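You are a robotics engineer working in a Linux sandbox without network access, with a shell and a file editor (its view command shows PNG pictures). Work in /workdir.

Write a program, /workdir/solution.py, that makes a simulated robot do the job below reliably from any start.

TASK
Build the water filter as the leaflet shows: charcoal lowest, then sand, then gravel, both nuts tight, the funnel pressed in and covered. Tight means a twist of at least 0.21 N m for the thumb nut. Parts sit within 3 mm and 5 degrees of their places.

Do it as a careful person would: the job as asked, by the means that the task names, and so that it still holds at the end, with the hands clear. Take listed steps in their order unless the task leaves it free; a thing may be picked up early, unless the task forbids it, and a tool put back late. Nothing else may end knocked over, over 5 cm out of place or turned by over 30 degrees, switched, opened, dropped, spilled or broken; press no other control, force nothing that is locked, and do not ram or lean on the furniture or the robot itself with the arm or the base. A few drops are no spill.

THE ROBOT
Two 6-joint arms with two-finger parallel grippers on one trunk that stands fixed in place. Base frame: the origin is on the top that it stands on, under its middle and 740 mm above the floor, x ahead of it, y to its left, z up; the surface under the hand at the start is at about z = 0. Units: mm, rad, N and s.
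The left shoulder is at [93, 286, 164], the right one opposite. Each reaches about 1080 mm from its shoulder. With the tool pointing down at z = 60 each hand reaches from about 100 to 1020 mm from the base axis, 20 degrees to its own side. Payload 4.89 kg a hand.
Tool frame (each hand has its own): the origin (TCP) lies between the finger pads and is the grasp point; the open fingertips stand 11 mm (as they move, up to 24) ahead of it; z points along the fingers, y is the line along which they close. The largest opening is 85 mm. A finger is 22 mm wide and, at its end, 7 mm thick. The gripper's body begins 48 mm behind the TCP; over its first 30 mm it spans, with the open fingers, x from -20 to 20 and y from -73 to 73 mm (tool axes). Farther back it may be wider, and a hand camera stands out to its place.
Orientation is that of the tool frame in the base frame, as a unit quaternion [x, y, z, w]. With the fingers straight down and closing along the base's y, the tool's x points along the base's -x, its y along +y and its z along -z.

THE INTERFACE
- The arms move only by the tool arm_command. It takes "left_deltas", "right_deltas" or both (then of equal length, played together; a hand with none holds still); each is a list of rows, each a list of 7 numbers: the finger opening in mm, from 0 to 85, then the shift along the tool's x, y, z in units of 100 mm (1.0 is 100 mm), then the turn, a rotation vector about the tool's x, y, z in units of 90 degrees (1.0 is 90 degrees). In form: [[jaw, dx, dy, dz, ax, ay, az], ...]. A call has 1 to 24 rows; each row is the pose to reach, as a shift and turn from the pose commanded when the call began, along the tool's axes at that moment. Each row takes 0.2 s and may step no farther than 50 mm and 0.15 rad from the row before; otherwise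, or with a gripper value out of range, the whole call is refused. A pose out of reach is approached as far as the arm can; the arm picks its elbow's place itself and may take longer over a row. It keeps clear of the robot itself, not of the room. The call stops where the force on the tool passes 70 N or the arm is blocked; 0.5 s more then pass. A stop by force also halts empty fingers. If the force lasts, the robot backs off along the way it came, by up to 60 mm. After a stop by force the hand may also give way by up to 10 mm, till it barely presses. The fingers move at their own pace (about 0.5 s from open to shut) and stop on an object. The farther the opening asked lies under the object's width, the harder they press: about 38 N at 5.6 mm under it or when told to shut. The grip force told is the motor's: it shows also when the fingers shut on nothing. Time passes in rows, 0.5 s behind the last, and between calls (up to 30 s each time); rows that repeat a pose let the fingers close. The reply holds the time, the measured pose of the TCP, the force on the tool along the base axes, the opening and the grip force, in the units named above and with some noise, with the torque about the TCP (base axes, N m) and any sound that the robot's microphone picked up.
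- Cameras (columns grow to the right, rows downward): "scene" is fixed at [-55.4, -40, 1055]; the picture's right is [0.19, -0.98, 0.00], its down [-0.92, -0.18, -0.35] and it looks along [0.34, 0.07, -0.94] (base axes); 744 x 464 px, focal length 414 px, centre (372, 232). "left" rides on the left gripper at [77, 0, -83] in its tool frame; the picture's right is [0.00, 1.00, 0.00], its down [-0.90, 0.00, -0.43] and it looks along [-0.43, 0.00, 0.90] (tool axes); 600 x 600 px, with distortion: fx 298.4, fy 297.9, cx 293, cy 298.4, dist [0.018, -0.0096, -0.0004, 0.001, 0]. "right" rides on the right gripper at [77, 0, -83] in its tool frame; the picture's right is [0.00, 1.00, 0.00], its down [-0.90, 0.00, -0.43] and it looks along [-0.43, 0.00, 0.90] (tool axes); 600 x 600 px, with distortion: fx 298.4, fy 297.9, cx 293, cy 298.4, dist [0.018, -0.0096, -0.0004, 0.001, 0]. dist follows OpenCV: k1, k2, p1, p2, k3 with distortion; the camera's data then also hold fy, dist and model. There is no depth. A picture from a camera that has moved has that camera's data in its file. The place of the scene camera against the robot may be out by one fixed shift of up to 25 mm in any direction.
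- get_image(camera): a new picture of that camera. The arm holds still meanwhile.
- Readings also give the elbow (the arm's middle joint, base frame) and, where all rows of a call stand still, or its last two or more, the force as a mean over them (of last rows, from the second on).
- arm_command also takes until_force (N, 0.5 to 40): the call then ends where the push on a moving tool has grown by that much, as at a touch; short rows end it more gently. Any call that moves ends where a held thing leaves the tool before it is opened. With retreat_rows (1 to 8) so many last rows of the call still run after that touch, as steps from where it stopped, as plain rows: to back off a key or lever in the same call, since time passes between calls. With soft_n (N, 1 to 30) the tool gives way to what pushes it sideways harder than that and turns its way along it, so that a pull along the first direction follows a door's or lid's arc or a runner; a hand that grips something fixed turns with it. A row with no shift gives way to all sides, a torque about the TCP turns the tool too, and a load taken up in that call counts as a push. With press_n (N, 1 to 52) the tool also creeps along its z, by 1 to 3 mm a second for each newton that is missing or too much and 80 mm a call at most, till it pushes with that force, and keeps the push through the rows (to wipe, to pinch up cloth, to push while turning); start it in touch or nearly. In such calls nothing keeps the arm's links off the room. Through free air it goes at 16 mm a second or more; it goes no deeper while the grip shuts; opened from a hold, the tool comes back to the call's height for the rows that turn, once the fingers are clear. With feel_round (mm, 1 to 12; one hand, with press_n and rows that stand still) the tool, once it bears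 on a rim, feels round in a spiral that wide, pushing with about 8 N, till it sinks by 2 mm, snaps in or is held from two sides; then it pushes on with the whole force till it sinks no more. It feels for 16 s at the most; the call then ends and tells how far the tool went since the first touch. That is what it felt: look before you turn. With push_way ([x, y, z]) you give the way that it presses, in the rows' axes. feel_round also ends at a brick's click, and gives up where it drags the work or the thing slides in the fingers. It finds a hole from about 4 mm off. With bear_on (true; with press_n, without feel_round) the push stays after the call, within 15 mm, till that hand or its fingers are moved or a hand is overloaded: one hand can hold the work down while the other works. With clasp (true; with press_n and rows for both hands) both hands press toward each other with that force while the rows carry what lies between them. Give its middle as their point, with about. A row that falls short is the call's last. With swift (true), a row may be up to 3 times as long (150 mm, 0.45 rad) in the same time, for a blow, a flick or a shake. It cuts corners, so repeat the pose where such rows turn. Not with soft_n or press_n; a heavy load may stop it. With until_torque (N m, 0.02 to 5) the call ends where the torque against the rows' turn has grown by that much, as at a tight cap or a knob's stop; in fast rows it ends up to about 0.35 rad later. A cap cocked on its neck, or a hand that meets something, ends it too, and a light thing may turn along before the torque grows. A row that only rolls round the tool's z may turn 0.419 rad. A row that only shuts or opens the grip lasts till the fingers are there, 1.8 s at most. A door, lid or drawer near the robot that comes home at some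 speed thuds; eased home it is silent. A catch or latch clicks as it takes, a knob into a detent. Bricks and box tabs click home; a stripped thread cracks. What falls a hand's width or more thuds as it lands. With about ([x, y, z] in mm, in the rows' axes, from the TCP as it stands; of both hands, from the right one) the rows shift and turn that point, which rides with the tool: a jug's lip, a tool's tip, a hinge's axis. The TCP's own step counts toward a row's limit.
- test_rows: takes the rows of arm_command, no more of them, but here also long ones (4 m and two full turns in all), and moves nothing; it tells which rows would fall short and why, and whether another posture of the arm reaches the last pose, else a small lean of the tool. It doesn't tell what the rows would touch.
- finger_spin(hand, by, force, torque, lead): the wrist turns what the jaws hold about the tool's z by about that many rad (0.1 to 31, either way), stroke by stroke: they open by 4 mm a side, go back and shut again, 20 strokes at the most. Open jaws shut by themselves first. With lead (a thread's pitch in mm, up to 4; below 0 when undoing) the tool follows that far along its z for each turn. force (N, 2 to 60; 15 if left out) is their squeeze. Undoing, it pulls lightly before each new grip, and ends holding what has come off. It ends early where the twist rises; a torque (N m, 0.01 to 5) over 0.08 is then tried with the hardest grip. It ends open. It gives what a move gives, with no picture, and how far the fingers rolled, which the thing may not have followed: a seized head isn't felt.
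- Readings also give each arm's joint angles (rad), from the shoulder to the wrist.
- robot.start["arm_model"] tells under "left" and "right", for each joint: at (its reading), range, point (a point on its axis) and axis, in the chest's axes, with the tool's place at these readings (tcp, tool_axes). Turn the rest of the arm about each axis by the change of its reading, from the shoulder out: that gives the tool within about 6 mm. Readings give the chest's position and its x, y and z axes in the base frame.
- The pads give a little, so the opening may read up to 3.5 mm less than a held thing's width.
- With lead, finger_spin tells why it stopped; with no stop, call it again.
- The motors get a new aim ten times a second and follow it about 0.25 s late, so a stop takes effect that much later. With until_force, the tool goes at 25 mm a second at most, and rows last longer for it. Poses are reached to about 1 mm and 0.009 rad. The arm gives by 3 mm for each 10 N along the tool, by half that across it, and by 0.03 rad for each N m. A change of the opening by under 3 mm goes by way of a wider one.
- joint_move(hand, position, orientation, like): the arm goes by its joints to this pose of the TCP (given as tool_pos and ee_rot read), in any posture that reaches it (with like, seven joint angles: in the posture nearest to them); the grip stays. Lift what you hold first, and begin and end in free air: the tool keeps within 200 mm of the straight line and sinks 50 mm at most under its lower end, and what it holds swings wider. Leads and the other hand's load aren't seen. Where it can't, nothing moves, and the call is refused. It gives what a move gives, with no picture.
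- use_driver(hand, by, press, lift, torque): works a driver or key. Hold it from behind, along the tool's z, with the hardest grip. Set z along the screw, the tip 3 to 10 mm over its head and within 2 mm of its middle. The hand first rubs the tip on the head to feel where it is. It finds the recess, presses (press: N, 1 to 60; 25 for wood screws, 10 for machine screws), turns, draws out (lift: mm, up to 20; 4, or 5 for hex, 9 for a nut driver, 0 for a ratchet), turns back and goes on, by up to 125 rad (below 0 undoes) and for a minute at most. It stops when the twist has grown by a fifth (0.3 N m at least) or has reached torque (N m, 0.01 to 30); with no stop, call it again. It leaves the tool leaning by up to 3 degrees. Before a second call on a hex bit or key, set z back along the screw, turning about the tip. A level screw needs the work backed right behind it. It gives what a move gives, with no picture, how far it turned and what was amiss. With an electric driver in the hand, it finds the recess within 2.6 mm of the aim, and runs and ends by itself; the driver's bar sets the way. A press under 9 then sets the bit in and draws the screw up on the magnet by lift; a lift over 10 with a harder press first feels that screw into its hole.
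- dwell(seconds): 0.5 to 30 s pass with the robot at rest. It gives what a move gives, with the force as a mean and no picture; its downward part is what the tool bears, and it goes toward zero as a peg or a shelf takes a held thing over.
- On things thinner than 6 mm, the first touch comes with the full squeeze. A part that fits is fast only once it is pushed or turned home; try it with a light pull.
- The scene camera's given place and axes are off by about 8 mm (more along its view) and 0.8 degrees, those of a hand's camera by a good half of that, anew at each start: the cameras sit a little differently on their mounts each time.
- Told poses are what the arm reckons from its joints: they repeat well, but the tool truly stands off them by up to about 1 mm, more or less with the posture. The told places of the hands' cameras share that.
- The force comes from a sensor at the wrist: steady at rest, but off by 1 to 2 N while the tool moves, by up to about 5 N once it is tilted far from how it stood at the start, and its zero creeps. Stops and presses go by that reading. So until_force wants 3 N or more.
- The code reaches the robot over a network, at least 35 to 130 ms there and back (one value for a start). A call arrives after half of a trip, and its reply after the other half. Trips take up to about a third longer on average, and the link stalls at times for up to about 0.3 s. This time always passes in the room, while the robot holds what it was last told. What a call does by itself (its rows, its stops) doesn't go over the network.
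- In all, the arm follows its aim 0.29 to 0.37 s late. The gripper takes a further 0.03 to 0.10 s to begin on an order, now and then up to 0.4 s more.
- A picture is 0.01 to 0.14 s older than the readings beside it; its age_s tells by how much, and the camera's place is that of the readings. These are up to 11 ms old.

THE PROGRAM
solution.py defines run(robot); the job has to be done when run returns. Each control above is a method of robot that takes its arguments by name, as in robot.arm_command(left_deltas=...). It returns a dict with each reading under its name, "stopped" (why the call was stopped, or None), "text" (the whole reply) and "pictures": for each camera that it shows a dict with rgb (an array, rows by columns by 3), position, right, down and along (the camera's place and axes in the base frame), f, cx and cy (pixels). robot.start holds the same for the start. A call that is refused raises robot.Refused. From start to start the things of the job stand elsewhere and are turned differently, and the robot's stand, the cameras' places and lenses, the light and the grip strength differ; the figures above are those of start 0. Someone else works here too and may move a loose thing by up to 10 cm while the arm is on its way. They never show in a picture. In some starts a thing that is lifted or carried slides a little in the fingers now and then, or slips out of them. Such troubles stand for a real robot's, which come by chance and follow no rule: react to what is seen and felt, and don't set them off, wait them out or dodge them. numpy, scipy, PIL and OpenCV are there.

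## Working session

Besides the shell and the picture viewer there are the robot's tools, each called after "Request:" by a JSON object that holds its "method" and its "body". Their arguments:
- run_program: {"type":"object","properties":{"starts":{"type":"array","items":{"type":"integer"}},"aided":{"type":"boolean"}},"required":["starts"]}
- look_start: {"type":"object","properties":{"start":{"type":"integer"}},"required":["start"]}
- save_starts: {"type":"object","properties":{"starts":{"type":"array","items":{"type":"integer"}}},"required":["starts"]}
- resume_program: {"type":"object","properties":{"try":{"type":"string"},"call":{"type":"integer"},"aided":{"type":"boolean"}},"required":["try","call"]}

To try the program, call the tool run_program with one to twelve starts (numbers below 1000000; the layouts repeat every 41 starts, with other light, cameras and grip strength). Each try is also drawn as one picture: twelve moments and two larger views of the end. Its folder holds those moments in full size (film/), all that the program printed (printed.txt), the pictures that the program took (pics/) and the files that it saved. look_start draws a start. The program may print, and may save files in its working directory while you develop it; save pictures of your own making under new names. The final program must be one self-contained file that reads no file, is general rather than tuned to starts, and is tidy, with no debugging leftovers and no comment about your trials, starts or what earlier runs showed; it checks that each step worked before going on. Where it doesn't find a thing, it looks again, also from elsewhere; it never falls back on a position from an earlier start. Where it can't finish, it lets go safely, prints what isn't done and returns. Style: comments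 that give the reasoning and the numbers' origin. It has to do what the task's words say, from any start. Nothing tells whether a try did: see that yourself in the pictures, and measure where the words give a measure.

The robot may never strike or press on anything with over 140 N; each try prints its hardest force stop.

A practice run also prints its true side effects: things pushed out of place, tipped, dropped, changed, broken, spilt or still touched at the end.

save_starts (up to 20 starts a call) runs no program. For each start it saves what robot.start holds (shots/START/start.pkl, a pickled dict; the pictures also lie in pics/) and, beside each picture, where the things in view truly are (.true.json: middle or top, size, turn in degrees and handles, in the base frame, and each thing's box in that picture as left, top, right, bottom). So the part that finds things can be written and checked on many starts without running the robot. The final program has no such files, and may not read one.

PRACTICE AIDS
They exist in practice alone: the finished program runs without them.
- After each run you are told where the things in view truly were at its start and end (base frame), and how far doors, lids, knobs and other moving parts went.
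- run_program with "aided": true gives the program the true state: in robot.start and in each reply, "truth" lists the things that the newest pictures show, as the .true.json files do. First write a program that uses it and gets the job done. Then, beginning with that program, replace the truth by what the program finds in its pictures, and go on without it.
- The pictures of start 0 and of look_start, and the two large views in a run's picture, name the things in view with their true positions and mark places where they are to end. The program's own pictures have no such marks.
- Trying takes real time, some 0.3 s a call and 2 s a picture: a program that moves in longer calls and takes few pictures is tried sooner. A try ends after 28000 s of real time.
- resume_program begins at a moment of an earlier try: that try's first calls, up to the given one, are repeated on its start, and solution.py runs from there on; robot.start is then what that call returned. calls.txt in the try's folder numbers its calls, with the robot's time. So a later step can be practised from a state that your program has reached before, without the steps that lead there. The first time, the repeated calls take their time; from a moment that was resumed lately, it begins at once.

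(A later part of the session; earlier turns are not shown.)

```bash
cd /workdir && cat src/50_room.py
```

```text
# ---------------------------------------------------------------------------------------------
# The parts in the leaflet's order, and the table with all that stands on it.
# ---------------------------------------------------------------------------------------------

@dataclass(eq=False)
class Part:
    name: str
    shape: Shape
    hue: int
    seat: tuple     # x and z of its foot in the stand's frame
    entry: float    # how far over its seat it first meets the filter
    width: float    # the diameter by which it is held ...
    pinch: float    # ... the height of that place in the part ...
    depth: float    # ... and how far past it the fingertips go
    tilts: tuple    # the tilts, in degrees, at which it can come to rest other than upright

    def grip(self, spin, lean):
        """A tool pose in the part's frame; with no lean the fingers point down the part's axis."""
        return downward(0, 0, self.pinch, spin, lean) @ shift(0, 0, self.depth - tip_reach(self.width))

    def seats(self):
        """Its seat in the stand's frame, at each turn that it may have there."""
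        x, z = self.seat
        count = 2 if self.shape.period else 24
        return [shift(x, 0, z) @ turn(0, 0, 2 * math.pi * k / count) for k in range(count)]

    @property
    def slack(self):
        """How far a coarse guess at its pose may be off. Plates often lean on the parts holder."""
        return (4, 4, 4, 0.2, 0.08, 0.05) if self.shape.period else (4, 4, 2, 0.08, 0.08, 0)


# The seats follow from the parts' heights, stacked on the sole and on the rods' shoulders. The
# plates are held by their round bosses, which leaves the hand free to turn clear of the rods.
PARTS = (
    Part('cup', CUP, GREY, (0, 12), 6, 54, 42, 9, (90, 180)),
    Part('spout plate', SPOUT_PLATE, GREY, (0, 71), 143, 23, 20.5, 2.8, (180,)),
    Part('charcoal', CARTRIDGE, GREY, (0, 88), 7, 52, 27, 7, (90, 180)),
    Part('sand', CARTRIDGE, YELLOW, (0, 124), 7, 52, 27, 7, (90, 180)),
    Part('gravel', CARTRIDGE, GREY, (0, 160), 7, 52, 27, 7, (90, 180)),
    Part('first sleeve', SLEEVE, GREY, (ROD_X, 88), 135, 20, 90, 10, (90,)),
    Part('second sleeve', SLEEVE, GREY, (-ROD_X, 88), 135, 20, 90, 10, (90,)),
    Part('top plate', TOP_PLATE, BLUE, (0, 196.5), 26.5, 32, 14, 4.5, (180,)),
    Part('first nut', NUT, YELLOW, (ROD_X, 212), 11, 30, 10, 5.5, (35, 90, 180)),
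    Part('second nut', NUT, YELLOW, (-ROD_X, 212), 11, 30, 10, 5.5, (35, 90, 180)),
    Part('funnel', FUNNEL, RED, (0, 205.8), 9, 58, 42, 9, (62, 180)),
    Part('lid', LID, GREY, (0, 249.8), 8, 16, 19.5, 6, (145,)),
)
NAMED = {part.name: part for part in PARTS}

PLACES = grid((-20, -560), (660, 640), 7)   # the table between the robot and the wall
TALL = 290.0                                # over the leaflet, the tallest thing on the table
WALL_X = 715.0
BELIEVED = 0.36                             # the score from which a fit counts as a sighting


class Relief:
    """How high unknown things may stand over each place: up to the lowest point through which some
    picture shows the table's wood. What no picture clears counts as tall."""
    LOW, HIGH, CELL = (-120, -720), (760, 760), 10

    def __init__(self, views=(), known=()):
        self.places = grid(self.LOW, self.HIGH, self.CELL)
        self.size = np.subtract(self.HIGH, self.LOW) // self.CELL + 1
        heights = np.full(len(self.places), TALL)
        for view in views:
            wood = cv2.erode(((view.hues == WOOD) & view.clear).astype(np.uint8), np.ones((3, 3), np.uint8))
            for z in np.arange(0, TALL, 15):
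                heights[(heights > z) & (wood[view.cells(view.pixels(self.places + z * UP))] > 0)] = z
        modelled = np.zeros(self.size, bool)
        for thing in known:
            modelled[self.cells(thing.skin)] = True
        heights = heights.reshape(self.size) * ~ndimage.binary_dilation(modelled, iterations=2)
        self.heights = ndimage.maximum_filter(heights, 3)

    def cells(self, points):
        index = np.round((points[:, :2] - self.LOW) / self.CELL).astype(int)
        return tuple(np.clip(index, 0, self.size - 1).T)

    def depth(self, points):
        """How deep under it each point lies."""
        return self.heights[self.cells(points)] - points[:, 2]

    def free_places(self, things):
        """Places on bare table, each with its distance from the nearest thing."""
        taken = self.heights > 0
        for thing in things:
            taken[self.cells(thing.skin)] = True
        return self.places, self.CELL * ndimage.distance_transform_edt(~taken).ravel()


class Table:
    """What the pictures have shown. 'loose' gives the thing for each part whose place is known,
    'seated' the pose in the stand's frame for each part that is built in."""

    def __init__(self):
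        self.stand, self.loose, self.seated = None, {}, {}
        self.relief = Relief()

    def riders(self, but=None):
        return [Thing(part.shape, self.stand.pose @ seat) for part, seat in self.seated.items() if part is not but]

    def things(self, but=None):
        loose = [thing for part, thing in self.loose.items() if part is not but]
        return [self.stand, *self.riders(but), *loose] if self.stand else loose

    def find_stand(self, views):
        found = search(STAND, GREY, resting(STAND, [0]), grid((40, -300), (540, 300), 7), views,
                       (4, 4, 0, 0, 0, 0.04), tries=3)
        if not found or found[0].score < 0.8 * BELIEVED:
            raise Setback('the stand is not to be seen')
        # The stand looks the same from both ends; it keeps the end from which its seats count.
        flipped = self.stand and found[0].pose[:3, 0] @ self.stand.pose[:3, 0] < 0
        self.stand = Thing(STAND, found[0].pose @ turn(0, 0, math.pi if flipped else 0))

    def calibrate(self, views):
        """Sets the cameras' mounts right by the stand and the cartridges, which are plain to see."""
        self.find_stand(views)
        marks = [(self.stand, GREY)]
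        for hue, count in ((YELLOW, 1), (GREY, 2)):
            found = search(CARTRIDGE, hue, resting(CARTRIDGE, [0]), PLACES, views, (4, 4, 0, 0, 0, 0),
                           [self.stand], tries=2 * count + 1)
            marks += [(thing, hue) for thing in found[:count]]
        self.stand = calibrate(calibrate(marks, views), views)[0][0]

    def sight_stand(self, views, others=()):
        """The stand as these views show it. It may float by the cameras' own errors in height and
        tilt, so that those drop out against a part seen in the same picture."""
        def fitted():
            return fit(self.stand, views, (4, 4, 1, 0.004, 0.004, 0.03), others, (5, 3, 2, 1.5), self.riders())

        seen = fitted()
        if seen.score < BELIEVED:
            self.find_stand(views)
            seen = fitted()
        x, y, _ = apply(seen.pose, STAND.middle)
        self.stand = Thing(STAND, shift(x, y, 0) @ turn(0, 0, heading(seen.pose)), seen.score)
        return seen

    def take_stock(self, views):
        """Confirms what is known, and searches for the rest."""
        self.sight_stand(views)
        for part, thing in list(self.loose.items()):
            self.loose[part] = locate(part.shape, part.hue, [thing.pose], views, part.slack, self.things(part))
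            if self.loose[part].score < BELIEVED:
                del self.loose[part]
        # Coloured parts come first, then the grey ones from the most to the least distinct.
        for name in ('sand', 'top plate', 'funnel', 'first nut', 'charcoal', 'spout plate', 'first sleeve',
                     'lid', 'cup'):
            kind = NAMED[name]
            missing = [part for part in PARTS if (part.shape, part.hue) == (kind.shape, kind.hue)
                       and part not in self.loose and part not in self.seated]
            if missing:
                found = self.search_for(kind, len(missing), views)
                if name == 'charcoal':
                    found.sort(key=lambda thing: filling_brightness(thing, views))
                self.loose.update(zip(missing, found))
        self.relief = Relief(views, self.things())

    def search_for(self, part, count, views):
        """The likeliest things of the part's kind: upright ones, or else ones that lie."""
        found = []
        grounds = (0, 12) if part.shape.period else (2,)
        for tilts in ((0,), part.tilts):
            found += search(part.shape, part.hue, resting(part.shape, tilts, grounds), PLACES, views,
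                            part.slack, self.things(), tries=2 * count + 3)
            found = distinct([thing for thing in found if thing.score > BELIEVED])[:count]
            if sum(thing.score > 1.3 * BELIEVED for thing in found) == count:
                break
        return found


def filling_brightness(cartridge, views):
    """A cartridge's top against its white nipple: charcoal gives about -1.3 and gravel -0.5."""
    top, nipple = (apply(cartridge.pose, circle(r, z)[:, 0]) for r, z in ((20, 36), (9.3, 43)))
    return np.median([np.log(view.colours(top).mean() / view.colours(nipple).mean())
                      for view in views if view.shows(top).all()] or [0])
```

```bash
cd /workdir && cat src/60_job.py
```

```text
# ---------------------------------------------------------------------------------------------
# The job. One hand works at a time while the other arm is swung back out of its way.
# ---------------------------------------------------------------------------------------------

# Where the left hand takes its pictures, as x, y and yaw; the right hand mirrors them. Together
# they show nearly all of the table from three or more sides.
VIEWPOINTS = ((290, 300, -150), (290, 300, -90), (360, 160, -60), (430, 230, -30), (290, 230, 90),
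              (290, 300, 120))
PARKED = np.array([-2.6, -0.25, 1.45, 1.2, math.pi / 2, 0.0])
HOVER = 90.0        # this far behind a grip, the part is in the middle of the hand's picture
SPINS = np.arange(24) * 15 * DEG
TRIES = 6


class Job:
    def __init__(self, robot):
        self.robot = robot
        self.hands = (Hand(robot, 'left', 1), Hand(robot, 'right', -1))
        self.hand = self.hands[0]
        self.table = Table()
        self.calibrated = False

    # ----- Room to move -----

    def gap(self, hand, tool, opening, things, load=None, margin=0):
        """The least room that the arm, the hand and its load have at this pose, beyond a margin
        round the things."""
        angles = hand.linkage.joints(tool)
        if angles is None:
            return -math.inf
        links = hand.linkage.capsules(angles)
        parked = next(h for h in self.hands if h is not hand).linkage.capsules(PARKED)
        bodies = [Thing(gripper(opening), tool)] + ([Thing(load.shape, tool @ load.pose)] if load else [])
        skin = np.concatenate([body.skin for body in bodies])
        (wrist, wrist_girth), (arm, arm_girth) = beads(links[5:]), beads(links[2:])
        # The robot blocks a move that comes within some 40 mm of its arms' capsules.
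        gaps = [capsule_distance(skin[::3], np.vstack([links[:4], parked])).min() - 42,
                (capsule_distance(wrist, links[:3]) - wrist_girth).min() - 42,
                (capsule_distance(arm, parked) - arm_girth).min() - 42,
                capsule_distance(skin[::3], MAST).min() - 5,
                (capsule_distance(arm, MAST) - arm_girth).min() - 5,
                WALL_X - max(skin[:, 0].max(), (arm[:, 0] + arm_girth).max()),
                (arm[:, 2] - arm_girth).min() - 10,
                # The table's height is known far better than any thing's place.
                4 * bodies[0].skin[:, 2].min()]
        for thing in things:
            for body in bodies:
                near = thing.skin[norm(thing.skin - body.middle) < body.shape.reach + 20]
                if len(near):
                    gaps.append(body.distance(near).min() - margin)
            if capsule_distance(thing.middle[None], links[4:7])[0] < thing.shape.reach + 25:
                gaps.append(capsule_distance(thing.skin[::4], links[4:7]).min() - 10)
        return min(gaps)

    def intrusion(self, hand, tool, opening, load=None):
        """How deep the points of the hand, its load and the forearm lie under the relief."""
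        points, girth = beads(hand.linkage.capsules(hand.linkage.joints(tool))[4:])
        rims = [points + girth[:, None] * way for way in (*np.eye(3)[:2], *-np.eye(3))]
        skins = [gripper(opening).skin] + ([load.skin] if load else [])
        return self.table.relief.depth(np.concatenate([apply(tool, np.concatenate(skins)), *rims]))

    def route(self, start, goal):
        """A way straight up, across by the joints and straight down, as low as clears all things."""
        hand, things = self.hand, self.table.things()

        def clear(tool):
            return (self.gap(hand, tool, hand.opening, things, hand.load, margin=15) > 0
                    and self.intrusion(hand, tool, hand.opening, hand.load).max() < -15)

        for level in np.arange(min(start[2, 3], goal[2, 3]), 640, 30):
            ends = [hand.linkage.raised(end, level) for end in (start, goal)]
            first, last = map(hand.linkage.joints, ends)
            if first is None or last is None:
                continue
            rough = np.array([hand.linkage.tool(q)[:3, 3] for q in np.linspace(first, last, 9)])
            turned = np.abs(last - first)[[0, 3, 4, 5]].max() + norm(rotvec(inverse(ends[0]) @ ends[1]))
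            count = math.ceil(max(8 * norm(np.diff(rough, axis=0)).max() / 22, turned / 0.13, 1))
            sweep = [hand.linkage.tool(q) for q in np.linspace(first, last, 2 * math.ceil(count / 2) + 1)]
            if all(map(clear, sweep)):
                # The arm lags and would cut the corners, so they are held for two rows.
                return [*[ends[0]] * 2, *sweep[2::2], ends[1], goal]
        return None

    def travel(self, goal):
        hand = self.hand
        way = self.route(hand.aim, goal)
        if not way:
            middle = downward(350, hand.side * 200, 420)
            legs = self.route(hand.aim, middle), self.route(middle, goal)
            if not all(legs):
                raise Setback('no free way')
            way = legs[0] + legs[1]
        hand.move(*way)

    def park(self):
        self.travel(self.hand.linkage.tool(PARKED))

    def work_with(self, hand):
        if hand is not self.hand:
            self.park()
            self.hand = hand

    def begin(self):
        """The hands start close over the leaflet: up first, then each to its own side."""
        for hand in self.hands:
            hand.rise(400 - hand.aim[2, 3])
            hand.move(downward(450, hand.side * 450, 400))
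        self.hand = self.hands[1]
        self.work_with(self.hands[0])

    # ----- Looking -----

    def survey(self):
        views = []
        self.table.relief = Relief()
        for hand in sorted(self.hands, key=lambda h: h is not self.hand):
            self.work_with(hand)
            hand.jaw = 85.0
            for x, y, yaw in VIEWPOINTS:
                self.travel(downward(x, hand.side * y, 330, hand.side * yaw * DEG, -0.25))
                views.append(hand.look())
        if not self.calibrated:
            self.table.calibrate(views)
            self.calibrated = True
        self.table.take_stock(views)

    def sight_load(self, part):
        """Sees the held part and the stand in one picture. Returns the stand as seen."""
        hand = self.hand
        view = hand.look()
        expected = Thing(part.shape, view.tool @ hand.load.pose)
        spin = 0.05 if part.shape.period else 0
        seen = fit(expected, [view], (2, 2, 1, 0.02, 0.02, spin), spans=(5, 3, 2, 1.5))
        # It may have slid in the fingers; that is believed where it fits plainly better.
        slid = locate(part.shape, part.hue, [expected.pose], [view], (5, 5, 5, 0.15, 0.15, 2 * spin))
        if slid.score > seen.score + 0.05:
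            seen = slid
        if seen.score > 0.8 * BELIEVED:
            hand.load = Thing(part.shape, inverse(view.tool) @ seen.pose, seen.score)
        return self.table.sight_stand([view], [seen])

    # ----- Taking a part -----

    def best_seat(self, hand, part, held):
        """The room that the hand has at the best of the part's seats, and that seat. held is the
        part's pose in the tool's frame. All of the filter stands upright, so the way down is
        nowhere narrower than at its end."""
        things = self.table.things(part)
        options = []
        for seat in part.seats():
            tool = self.table.stand.pose @ seat @ inverse(held)
            top = shift(0, 0, self.clear_height(part)) @ tool
            gap = min(self.gap(hand, t, round(part.width + 8), things) for t in (tool, top))
            if gap > 1.5:
                roll = abs(hand.linkage.joints(tool)[5])
                unknown = np.maximum(self.intrusion(hand, tool, round(part.width)), 0).mean()
                options.append((min(gap, 12) - 0.3 * roll - unknown, gap, seat))
        return max(options, key=lambda option: option[0])[1:] if options else (0, None)

    @staticmethod
    def clear_height(part):
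        """How far over its seat the part is well clear of the rods and of the filter."""
        return max(ROD_TOP - part.seat[1], part.entry) + 28

    def plan_grip(self, part):
        """The hand and the grip for a loose part. A grip along its axis lets it go straight to its
        seat; a leaning one serves to stand it up on a better place."""
        thing, things = self.table.loose[part], self.table.things(part)
        opening = round(part.width + 14)
        seat_gaps = {}
        for leans in ((0,), (-20, 20, -45, 45, -62, 62)):
            options = []
            for hand, spin, lean in itertools.product(self.hands, SPINS, leans):
                grip = part.grip(spin, lean * DEG)
                tool = thing.pose @ grip
                if tool[2, 2] > -0.4 or Thing(gripper(opening), grip).distance(part.shape.skin).min() < 0:
                    continue
                gap = min(self.gap(hand, tool @ shift(0, 0, -back), opening, things) for back in (0, 45, HOVER))
                if gap < 1.5:
                    continue
                key = hand, lean, spin if part.shape.period else 0
                if key not in seat_gaps:
                    seat_gaps[key] = 0 if lean else self.best_seat(hand, part, inverse(grip))[0]
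                unknown = np.maximum(self.intrusion(hand, tool, opening), 0).mean()
                angles = hand.linkage.joints(tool)
                worth = (min(gap, 12) + 2 * min(seat_gaps[key], 10) - 4 * unknown + 2 * (hand is self.hand)
                         - 0.3 * abs(angles[5]) - 10 * max(1.2 - angles[2], 0)
                         - 4 * (lean * DEG) ** 2 - 4 * tool[2, 2])
                options.append((worth, hand, grip))
            if options:
                return max(options, key=lambda option: option[0])[1:]
        raise Setback('no hand can grip it where it lies')

    def pick(self, part):
        hand, grip = self.plan_grip(part)
        self.work_with(hand)
        planned = self.table.loose[part]
        hand.jaw = part.width + 14.0
        self.travel(planned.pose @ grip @ shift(0, 0, -HOVER))
        seen = locate(part.shape, part.hue, [planned.pose], [hand.look()], part.slack, self.table.things(part))
        del self.table.loose[part]
        if seen.score < BELIEVED:
            raise Setback('it is not where it was')
        if norm(seen.middle - planned.middle) > 6 or angle_between(seen.pose[:3, 2], planned.pose[:3, 2]) > 0.15:
            self.table.loose[part] = seen
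            raise Setback('it has moved a little')
        tool = seen.pose @ grip
        hand.move(tool @ shift(0, 0, -HOVER + 15))
        if hand.probe(tool @ shift(0, 0, -5)) or hand.probe(tool, 1.5) and norm(hand.aim[:3, 3] - tool[:3, 3]) > 3:
            raise Setback('the hand met something on its way to the grip')
        if abs(hand.shut() - part.width) > 4:
            hand.open(part.width + 14)
            raise Setback('the jaws did not close on it as they should')
        hand.load = Thing(part.shape, inverse(grip))
        # 35 mm take a sleeve off its peg.
        hand.rise(35)

    def set_down(self, part):
        """Stands the held part upright on a free place in easy reach of both hands."""
        hand, things = self.hand, self.table.things()
        places, room = self.table.relief.free_places(things)
        worth = np.minimum(room - part.shape.reach, 45) - 0.1 * norm(places - (330, 0, 0))
        for place in places[np.argsort(-worth)[:300:10]]:
            options = []
            for spin in SPINS:
                tool = pose(place) @ turn(0, 0, spin) @ inverse(hand.load.pose)
                gap = min(self.gap(hand, t, round(part.width + 14), things, hand.load)
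                          for t in (tool, shift(0, 0, 50) @ tool, tool @ shift(0, 0, -50)))
                if gap > 3:
                    unknown = np.maximum(self.intrusion(hand, tool, hand.opening), 0).mean()
                    options.append((min(gap, 15) - 4 * unknown, tool))
            if options:
                tool = max(options, key=lambda option: option[0])[1]
                self.travel(shift(0, 0, 50) @ tool)
                hand.probe(shift(0, 0, 8) @ tool) or hand.probe(shift(0, 0, -8) @ tool, 1.5)
                self.table.loose[part] = Thing(part.shape, tool @ hand.load.pose)
                hand.open(part.width + 14)
                hand.move(hand.aim @ shift(0, 0, -50), step=15)
                return
        raise Setback('no free place to stand it on')

    # ----- Building it in -----

    def insert(self, part):
        """Lowers the held part into its seat. Returns that seat, or None if the grip won't do."""
        hand = self.hand
        stand, seat = self.table.stand, self.best_seat(hand, part, hand.load.pose)[1]

        def over(height):
            return stand.pose @ shift(0, 0, height) @ seat @ inverse(hand.load.pose)

        def height():
            return apply(inverse(stand.pose @ seat), (hand.measured @ hand.load.pose)[:3, 3])[2]

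        def lower():
            """Slowly where the part meets the filter and where it comes home."""
            for level, step in ((part.entry - 4, 1.5), (7, 5.0), (-4, 1.5)):
                if level < height() and hand.probe(over(level), step):
                    break
            hand.settle()
            return height() < 0.4 * min(part.entry, 8)

        if seat is None or angle_between(hand.load.pose[:3, 2], -UP) > 15 * DEG:
            return None
        self.travel(over(self.clear_height(part)))
        stand = self.sight_load(part)
        if self.gap(hand, over(0), hand.opening, self.table.things()) < 1.5:
            return None
        hand.move(over(self.clear_height(part) - 10))
        if hand.probe(over(part.entry + 8)):
            raise Setback('it met something over its seat')
        for _ in range(3):
            stand = self.sight_load(part)
            hand.move(over(part.entry + 4), step=5)
            if lower():
                return seat
            hand.press(8, feel_round=4)
            if height() < 0.4 * min(part.entry, 8) or height() < part.entry - 4 and hand.probe(
                    shift(0, 0, -height() - 4) @ hand.aim, 3) and height() < 3:
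                return seat
            hand.rise(part.entry + 8 - height())
        raise Setback('it will not go into its seat')

    def inspect(self, part, seat):
        """Looks at a part that was let go in the stand. Returns how far it is off that seat."""
        view = self.hand.look()
        expected = Thing(part.shape, self.table.stand.pose @ seat)
        place = self.table.sight_stand([view], [expected]).pose @ seat
        seen = fit(Thing(part.shape, place), [view], (2, 2, 3, 0.04, 0.04, 0), self.table.things(part),
                   (6, 3, 2, 1.5))
        if seen.score < 0.8 * BELIEVED:
            raise Setback('it is not to be seen in its seat')
        return inverse(place) @ seen.pose

    def tighten(self, part, seat):
        hand = self.hand
        for _ in range(6):
            hand.reply = self.robot.finger_spin(hand=hand.name, by=31, force=15, torque=0.3, lead=1.25)
            hand.jaw, hand.load = part.width + 15.0, None
            hand.resync()
            if 'rose to the torque' in hand.reply['text']:
                return shift(0, 0, -7.5) @ seat
        raise Setback('it does not come tight')

    def build_in(self, part):
        if part not in self.table.loose:
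            self.survey()
        if part not in self.table.loose:
            raise Setback('it is not to be seen')
        self.pick(part)
        hand = self.hand
        seat = self.insert(part)
        if seat is None:
            raise Setback('it has to be gripped anew')
        if part.shape is NUT:
            seat = self.tighten(part, seat)
        if part.shape is FUNNEL:
            hand.press(25)
        hand.open(part.width + 8)
        hand.rise(45)
        off = self.inspect(part, seat)
        if norm(off[:3, 3]) > 4 or angle_between(off[:3, 2], UP) > 6 * DEG:
            raise Setback('it does not sit right')
        self.table.seated[part] = seat

    def recover(self, part):
        """Frees the hand: what it still holds is stood on the table."""
        if self.hand.load:
            self.set_down(part)
        else:
            self.hand.open(part.width + 8)

    def install(self, part):
        for attempt in range(TRIES):
            try:
                if attempt:
                    self.recover(part)
                self.build_in(part)
                return True
            except Setback as setback:
                print(f'{part.name}: {setback}')
        return False


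def run(robot):
    job = Job(robot)
    job.begin()
    for k, part in enumerate(PARTS):
        if not job.install(part):
            print('Not done:', ', '.join(p.name for p in PARTS[k:]))
            break
    job.park()
```

```bash
cd /workdir && cat dev/wrap.py dev/tools.py dev/show.py dev/lg.sh dev/mk.sh dev/build.sh; ls runs runs/013_start0 | head -60
```

```text
# ===== dev wrapper =====
import pickle, sys, time, traceback, builtins
np.set_printoptions(precision=1, suppress=True, linewidth=200)
LOG = []; TXT = []; G = {'t': 0, 'truth': [], 'job': None, 'tag': ''}
TN = {'cup':'steel cup','spout plate':'spout plate','charcoal':'charcoal cartridge','sand':'sand cartridge','gravel':'gravel cartridge','first sleeve':'spacer sleeve','second sleeve':'spacer sleeve','top plate':'top plate','first nut':'thumb nut','second nut':'thumb nut','funnel':'funnel','lid':'funnel lid','stand':'filter stand'}
def say(*a):
    TXT.append(f"{G['t']:6.1f} " + ' '.join(map(str, a)))
def flush():
    open('log.txt', 'w').write('\n'.join(TXT) + '\n'); pickle.dump(LOG, open('log.pkl', 'wb'))
def print(*a):
    say('PRINT', *a); builtins.print(f"{G['t']:.0f}", *a)
def vs(name, thing):
    T = [t for t in G['truth'] if t['name'] == TN[name]]
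    s = f"{name} {thing.score:.2f} at {thing.middle} tilt {thing.tilt/DEG:.1f}"
    if T:
        t = min(T, key=lambda t: norm(thing.middle - t['centre']))
        s += f" | err {thing.middle - t['centre']} true tilt {t['tilt']}"
        if thing.shape.period: s += f" dyaw {wrap(heading(thing.pose) - t['yaw']*DEG, math.pi)/DEG:.1f}"
    return s
class Spy:
    def __init__(s, r): s.r = r; s.start = r.start; s.Refused = r.Refused
    def __getattr__(s, n):
        f = getattr(s.r, n)
        def call(**k):
            r = f(**k); G['t'] = r.get('time_s', G['t'])
            if n == 'get_image':
                p = r['pictures'][k['camera']]; G['truth'] = r.get('truth', []); j = G['job']; h = j.hand
                LOG.append(dict(t=G['t'], tag=G['tag'], hand=k['camera'], cam={a: b for a, b in p.items() if a != 'rgb'}, truth=G['truth'], width=float(h.read('width')),
                    told=h.lens.told, mount=h.lens.mount, load=h.load and h.load.pose, stand=j.table.stand and j.table.stand.pose,
                    loose={q.name: t.pose for q, t in j.table.loose.items()}, seated={q.name: t for q, t in j.table.seated.items()}))
            else:
                ex = [l[:170] for l in r['text'].split('\n') if l and not l.startswith(('left', 'right', 'chest', 'time', 'stops so', 'head pan'))]
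                if ex or k.get('press_n'):
                    h = k.get('hand') or ('left' if 'left_deltas' in k else 'right' if 'right_deltas' in k else G['job'].hand.name)
                    say('   ', n, {a: b for a, b in k.items() if 'deltas' not in a}, r[h + '_tool_pos'], 'F', r[h + '_wrist_force'], 'w', r[h + '_width'], [e.replace('the force on the tool changed by as much as was asked', 'TOUCH').split('; the commanded')[0] for e in ex])
            return r
        return call
def hook(cls, name, before=None, after=None):
    f = getattr(cls, name)
    def g(self, *a, **k):
        if before: before(self, *a)
        t = time.process_time(); r = f(self, *a, **k)
        if after: after(self, r, time.process_time() - t, *a)
        return r
    setattr(cls, name, g)
def tag(n):
    def b(self, *a):
        G['tag'] = n + ':' + (a[0].name if a and hasattr(a[0], 'name') else ''); say(G['tag'], 'pic', len(LOG)); flush()
    return b
for n in ('survey', 'pick', 'insert', 'inspect', 'tighten', 'set_down', 'recover'): hook(Job, n, tag(n))
def stock(self, r, dt, views):
    G['truth'] = [t for e in LOG[-len(views):] for t in e['truth']]
    say('stock cpu', round(dt), vs('stand', self.stand))
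    for p, t in self.loose.items(): say('     ', vs(p.name, t))
hook(Table, 'take_stock', None, stock)
hook(Table, 'calibrate', None, lambda s, r, dt, v: say('calibrate cpu', round(dt), [(inverse(h.lens.told) @ h.lens.mount)[:3, 3] for h in G['job'].hands]))
hook(Table, 'sight_stand', None, lambda s, r, dt, *a: say('    ', vs('stand', r)))
hook(Job, 'plan_grip', None, lambda s, r, dt, p: say('   grip', r[0].name, 'spin', round(heading(r[1] @ turn(0, math.pi, 0)) / DEG), 'lean', round(angle_between(r[1][:3, 2], -UP) / DEG), 'cpu', round(dt, 1)))
hook(Job, 'route', None, lambda s, r, dt, *a: say('   route', r and round(max(p[2, 3] for p in r)), 'to', a[1][:3, 3], 'cpu', round(dt, 1)) if not r or dt > 3 or s.hand.load else None)
hook(Job, 'sight_load', None, lambda s, r, dt, p: say('     load', vs(p.name, Thing(p.shape, s.hand.measured @ s.hand.load.pose, s.hand.load.score)), 'in hand', apply(s.hand.load.pose, (0, 0, p.pinch)) - (0, 0, tip_reach(p.width) - p.depth), 'lean', round(angle_between(s.hand.load.pose[:3, 2], -UP) / DEG, 1)))
hook(Job, 'inspect', None, lambda s, r, dt, p, seat: say('     off', r[:3, 3], round(angle_between(r[:3, 2], UP) / DEG, 1), vs(p.name, Thing(p.shape, s.table.stand.pose @ seat))))
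hook(Hand, 'shut', None, lambda s, r, dt: say('     shut', r, s.read('grasp_force'), s.read('tool_pos'), 'F', s.read('wrist_force')))
_locate = locate
def locate(shape, hue, guesses, views, slack, others=()):
    r = _locate(shape, hue, guesses, views, slack, others)
    if G['tag'].startswith('pick') and len(views) == 1: say('     hover', vs(G['tag'][5:], r))
    return r
hook(Job, '__init__', None, lambda s, *a: G.update(job=s))
_run = run
def run(robot):
    try: _run(Spy(robot))
    except Exception as e: say(traceback.format_exc()); print('CRASH', repr(e)[:100])
    say('end'); flush()
import sys; sys.path.insert(0,'/workdir/dev')
import pickle,glob,time,re,json,os
from sol import *
from data import dataset
from sheet import sheet
SH={'filter stand':STAND,'steel cup':CUP,'spacer sleeve':SLEEVE,'spout plate':SPOUT_PLATE,'top plate':TOP_PLATE,'charcoal cartridge':CARTRIDGE,'sand cartridge':CARTRIDGE,'gravel cartridge':CARTRIDGE,'funnel lid':LID,'thumb nut':NUT,'funnel':FUNNEL}
def lenses(start):
    d=pickle.load(open(f'/workdir/shots/{start}/start.pkl','rb')); L={}
    for h in ('left','right'):
        L[h]=Lens(d['pictures'][h],pose(d[h+'_tool_pos'],Rotation.from_matrix(np.array(d['arm_model'][h]['tool_axes']).T).as_matrix()))
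    return L
def load_set(d):
    log,T=dataset(d); L=lenses(int(d.split('start')[-1]))
    V=[View(L[e['hand']],e['cam'],85) for e in log]
    for v,e in zip(V,log): v.tag=e['tag']; v.hand=e['hand']
    return L,V,T
def tpose(t):
    s=SH[t['name']]
    if t['name']=='leaflet': return shift(*t['centre'][:2],0)@turn(0,0,t['yaw']*DEG)@shift(0,-96,0)
    return shift(*t['centre'][:2],t['centre'][2]-t['size'][2]/2 if t['tilt'] else t['foot_top_z'][0])@turn(0,0,t['yaw']*DEG)
def crop(view,things,centre,size,px=300,others=()):
    c=view.pixels(np.array(centre,float)); d=apply(inverse(view.camera),np.array(centre,float))[2]
    s=px/(size*298/d)
    M=np.array([[s,0,px/2-s*c[0]],[0,s,px/2-s*c[1]]])
    im=cv2.warpAffine(view.rgb,M,(px,px),flags=cv2.INTER_CUBIC)
    im=(255*np.clip(im/np.percentile(im,99.5),0,1)**0.8).astype(np.uint8)
    for t in things:
        p,_=visible_edges(t,view,others)
        for q in view.pixels(apply(t.pose,p)):
            q=M@[*q,1]; cv2.circle(im,(int(round(q[0])),int(round(q[1]))),1,(0,255,0),-1)
    return im
def load_run(d):
    """Views of a dev run, with the mounts as last calibrated; view.e is the log entry."""
    if not os.path.isdir(d): d=glob.glob(f'/workdir/runs/{d}')[0]
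    log=pickle.load(open(d+'/log.pkl','rb')); f=sorted(x for x in glob.glob(d+'/pics/*.png') if '/000_' not in x)
    assert len(f)>=len(log),(len(f),len(log))
    L={}
    class Lazy(dict):
        def __missing__(s,i):
            e=log[i]; cam=dict(e['cam'],rgb=cv2.imread(f[i])[...,::-1].copy()); h=e['hand']
            if h not in L:
                L[h]=Lens(cam,camera_pose(cam)@inverse(e['told'])); L[h].remount([x for x in log if x['hand']==h][-1]['mount'])
            v=View(L[h],cam,e['width']); v.e=e; v.i=i; s[i]=v; return v
    V=Lazy()
    for i in range(12): V[i]
    return log,V
TN = {'cup':'steel cup','spout plate':'spout plate','charcoal':'charcoal cartridge','sand':'sand cartridge','gravel':'gravel cartridge','first sleeve':'spacer sleeve','second sleeve':'spacer sleeve','top plate':'top plate','first nut':'thumb nut','second nut':'thumb nut','funnel':'funnel','lid':'funnel lid','stand':'filter stand'}
def nearest(truth,name,p):
    T=[t for t in truth if t['name']==TN.get(name,name)]
    return min(T,key=lambda t:norm(np.subtract(t['centre'],p))) if T else None
"""show.py run i,j,k [size]: crops of pictures round the part in question with the believed outline"""
from tools import *
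log,V=load_run(sys.argv[1]); size=float(sys.argv[3]) if len(sys.argv)>3 else 170; ims=[];lab=[]
for i in map(int,sys.argv[2].split(',')):
    v=V[i]; e=v.e; name=e['tag'].split(':')[1]; p=NAMED[name]
    P=v.tool@e['load'] if e['load'] is not None else e['loose'].get(name)
    if P is None: P=e['stand']@p.seats()[0]
    t=Thing(p.shape,P); ims.append(crop(v,[t],t.middle,size,px=390)); lab.append(f"{i} {e['tag']}")
sheet(ims,'/workdir/view/show.png',min(4,len(ims)),1.0,lab)
#!/bin/bash
# lg.sh run from to : filtered log between two times
grep -v -E "^ *[0-9.]+ +(arm_command|dwell) .*\['head pan[^']*'\]$" /workdir/runs/$1/log.txt | sed -E "s/'head pan[^']*',? ?//; s/ true tilt/ tt/; s/arm_command //; s/ +/ /g" | awk -v a=$2 -v b=$3 '$1>=a && $1<=b' | cut -c1-${4:-190}
#!/bin/bash
# dev build: solution + wrapper (+ optional extra file)
cd /workdir; dev/build.sh; cat dev/sol.py dev/wrap.py $1 > solution.py; python3 -m pyflakes dev/sol.py 2>/dev/null; python3 -c "import ast;ast.parse(open('solution.py').read())"
#!/bin/bash
cd /workdir; cat src/*.py > dev/sol.py
runs:
002_start1
004_start2
005_start2
006_start2
007_start2
008_start35
009_start35
010_start0
010_start12
010_start13
010_start22
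010_start25
010_start7
011_start31
012_start0
012_start12
012_start2
012_start22
013_start0
013_start2
013_start22

runs/013_start0:
calls.txt
film
film.png
log.pkl
log.txt
pics
printed.txt
solution.py
```

View /workdir/start0/pics/000_scene.png

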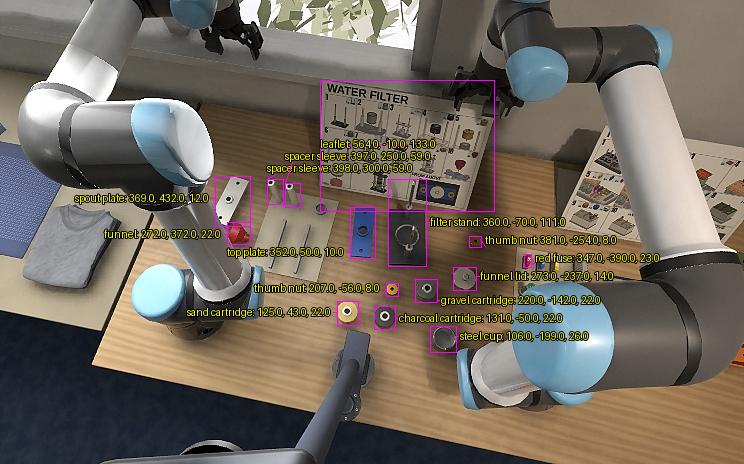

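```bash
cd /workdir && dev/lg.sh 013_start0 0 330 200
```

```text
 13.5 survey: pic 0
 83.4 calibrate cpu 14 [array([-3.1, 1.3, 6.6]), array([ 6.1, -0.2, 0.4])]
 83.4 stand 0.67 at [359.1 -70. 111.4] tilt 0.1 | err [-0.9 0. 0.4] tt 0 dyaw 0.2
 83.4 stock cpu 30 stand 0.67 at [359.1 -70. 111.5] tilt 0.0 | err [-0.9 0. 0.5] tt 0 dyaw 0.2
 83.4 sand 0.68 at [123.9 43.1 21.4] tilt 0.0 | err [-1.1 0.1 -0.6] tt 0
 83.4 top plate 0.79 at [350.9 50.1 9. ] tilt 0.1 | err [-1.1 0.1 -1. ] tt 0 dyaw 0.2
 83.4 funnel 0.65 at [270.2 372.4 21.7] tilt 62.1 | err [-1.8 0.4 -0.3] tt 62
 83.4 first nut 0.68 at [206.4 -56. 7.4] tilt 0.0 | err [-0.6 0. -0.6] tt 0
 83.4 second nut 0.55 at [ 380. -254.2 6.7] tilt 0.0 | err [-1. -0.2 -1.3] tt 0
 83.4 charcoal 0.74 at [129.8 -50.3 21.6] tilt 0.0 | err [-1.2 -0.3 -0.4] tt 0
 83.4 gravel 0.58 at [ 218.2 -141.4 19.6] tilt 0.0 | err [-1.8 0.6 -2.4] tt 0
 83.4 spout plate 0.77 at [367. 432.8 11.7] tilt 0.1 | err [-2. 0.8 -0.3] tt 0 dyaw -0.0
 83.4 first sleeve 0.64 at [395.8 250.4 58.8] tilt 0.0 | err [-1.2 0.4 -0.2] tt 0
 83.4 second sleeve 0.54 at [401.5 306.7 60.2] tilt 8.4 | err [3.5 6.7 1.2] tt 0
 83.4 lid 0.68 at [ 272.3 -237.1 12.5] tilt 0.0 | err [-0.7 -0.1 -1.5] tt 0
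 83.4 cup 0.50 at [ 105.2 -198.8 26. ] tilt 0.0 | err [-0.8 0.2 0. ] tt 0
 83.4 pick:cup pic 12
 83.4 grip left spin -75 lean 0 cpu 0.4
 136.8 hover cup 0.63 at [ 105. -198.9 24.5] tilt 0.0 | err [-1. 0.1 -1.5] tt 0
 144.4 shut 53.2 37.0 [ 104.9 -199.6 52.4] F [ 0. 0.2 -0.4]
 146.0 insert:cup pic 13
 146.0 route 305 to [359.1 -70. 304.5] cpu 0.3
 151.0 stand 0.69 at [358.5 -69.6 111.4] tilt 0.1 | err [-1.5 0.4 0.4] tt 0 dyaw 0.4
 151.0 load cup 0.51 at [358.9 -69.7 277.2] tilt 0.2 | err [-0.1 0.3 -0.8] tt 0 in hand [0.6 0.7 0.1] lean 0.1
 163.1 stand 0.55 at [359.2 -69.5 110.4] tilt 0.1 | err [-0.8 0.5 -0.6] tt 0 dyaw 0.5
 163.1 load cup 0.59 at [359.2 -69.1 51.1] tilt 0.3 | err [ 0.2 0.9 -1.9] tt 0 in hand [0.4 0.7 0.6] lean 0.3
 167.4 {'until_force': 4} [359.3, -70.8, 64.2] F [0.0, 0.5, 0.5] w 53.2 ['stopped in row 4 (left hand): TOUCH']
 171.1 inspect:cup pic 15
 172.2 stand 0.59 at [359.1 -69.3 110.9] tilt 0.1 | err [-0.9 0.7 -0.1] tt 0 dyaw 0.3
 172.2 off [-1.2 0.1 0.3] 0.2 cup 0.00 at [359.1 -69.3 38. ] tilt 0.0 | err [0.1 1.7 0. ] tt 0
 172.2 pick:spout plate pic 16
 172.2 grip left spin -135 lean 0 cpu 0.4
 181.2 hover spout plate 0.77 at [367.5 433.4 10.7] tilt 1.8 | err [-1.5 1.4 -1.3] tt 0 dyaw -0.3
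 188.1 shut 24.1 37.6 [367.5 432.1 40.9] F [ 0.6 -0.4 0.3]
 189.7 insert:spout plate pic 17
 189.7 route 371 to [359.1 -69.3 293.2] cpu 0.5
 201.9 stand 0.63 at [358.5 -69.4 111.6] tilt 0.1 | err [-1.5 0.6 0.6] tt 0 dyaw 0.4
 201.9 load spout plate 0.65 at [360.7 -69.5 261.9] tilt 0.7 | err [ 0.7 0.5 -0.1] tt 0 dyaw -0.4 in hand [0.8 0.7 0.8] lean 0.6
 205.6 stand 0.60 at [358.7 -69.4 111.6] tilt 0.1 | err [-1.3 0.6 0.6] tt 0 dyaw 0.4
 205.6 load spout plate 0.64 at [358.7 -69.7 233.2] tilt 0.3 | err [ 0.7 0.3 -0.8] tt 0 dyaw -0.4 in hand [0.7 0.7 0.9] lean 0.6
 208.7 {'until_force': 4} [357.5, -69.7, 256.9] F [1.1, -0.6, 0.3] w 24.1 ['stopped in row 6 (left hand): TOUCH']
 222.5 {'press_n': 8, 'feel_round': 4} [358.6, -69.8, 177.0] F [4.7, 0.3, 0.2] w 24.1 []
 225.9 {'until_force': 4} [358.5, -69.8, 171.1] F [0.4, -0.1, -1.8] w 24.1 ['stopped in row 4 (left hand): TOUCH']
 228.8 stand 0.61 at [358.6 -69.5 111.6] tilt 0.1 | err [-1.4 0.5 0.6] tt 0 dyaw 0.4
 228.8 load spout plate 0.64 at [358.5 -69.8 234. ] tilt 0.3 | err [ 0.5 0.2 -1. ] tt 0 dyaw -0.4 in hand [0.7 0.8 1. ] lean 0.7
 231.8 {'until_force': 4} [358.4, -69.6, 256.0] F [2.6, 0.3, -2.4] w 24.1 ['stopped in row 6 (left hand): TOUCH']
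 245.6 {'press_n': 8, 'feel_round': 4} [358.5, -70.3, 177.4] F [4.0, 0.3, 0.1] w 24.1 []
 248.7 {'until_force': 4} [358.6, -70.4, 174.8] F [0.8, -0.3, -1.2] w 24.1 ['stopped in row 3 (left hand): TOUCH']
 251.5 stand 0.60 at [358.5 -69.5 111.6] tilt 0.1 | err [-1.5 0.5 0.6] tt 0 dyaw 0.3
 251.5 load spout plate 0.66 at [358.5 -70.2 233.2] tilt 0.2 | err [ 0.5 -0.2 -0.8] tt 0 dyaw 0.3 in hand [0.7 0.8 1. ] lean 0.8
 254.6 {'until_force': 4} [358.4, -70.1, 256.1] F [0.2, 0.3, -1.8] w 24.1 ['stopped in row 6 (left hand): TOUCH']
 268.4 {'press_n': 8, 'feel_round': 4} [358.6, -71.0, 176.8] F [4.1, 0.2, -0.5] w 24.1 []
 272.7 {'until_force': 4} [358.6, -70.8, 155.5] F [0.8, 0.6, -1.1] w 24.1 ['stopped in row 9 (left hand): TOUCH']
 274.4 PRINT spout plate: it will not go into its seat
 274.4 recover:spout plate pic 21
 274.4 set_down:spout plate pic 21
 274.4 route 311 to [ 41. 169.9 93.2] cpu 0.2
 287.4 {'until_force': 4} [41.0, 169.7, 43.1] F [0.5, -0.6, 0.3] w 24.1 ['stopped in row 8 (left hand): TOUCH']
 289.9 pick:spout plate pic 21
 289.9 grip right spin -135 lean 0 cpu 0.6
 316.0 hover spout plate 0.74 at [ 39.4 169. 11.2] tilt 1.1 | err [-0.6 0. -0.8] tt 0 dyaw -0.0
 323.0 shut 24.1 37.6 [ 39.6 167.9 42.2] F [ 0.2 -0.1 0.9]
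 324.4 insert:spout plate pic 22
 324.4 route 293 to [358.5 -69.5 293.2] cpu 0.1
 329.5 stand 0.61 at [358.3 -70.8 111.4] tilt 0.1 | err [-1.7 -0.8 0.4] tt 0 dyaw 0.4
 329.5 load spout plate 0.55 at [359.6 -68.5 263.1] tilt 1.0 | err [-0.4 -0.5 0.1] tt 1 dyaw 0.3 in hand [-0.2 0.3 -0.3] lean 0.7
```

```bash
cd /workdir/dev && python3 show.py 013_start0 16,17,18,19,20,21,22,23 220
```

```text
(no output)
```

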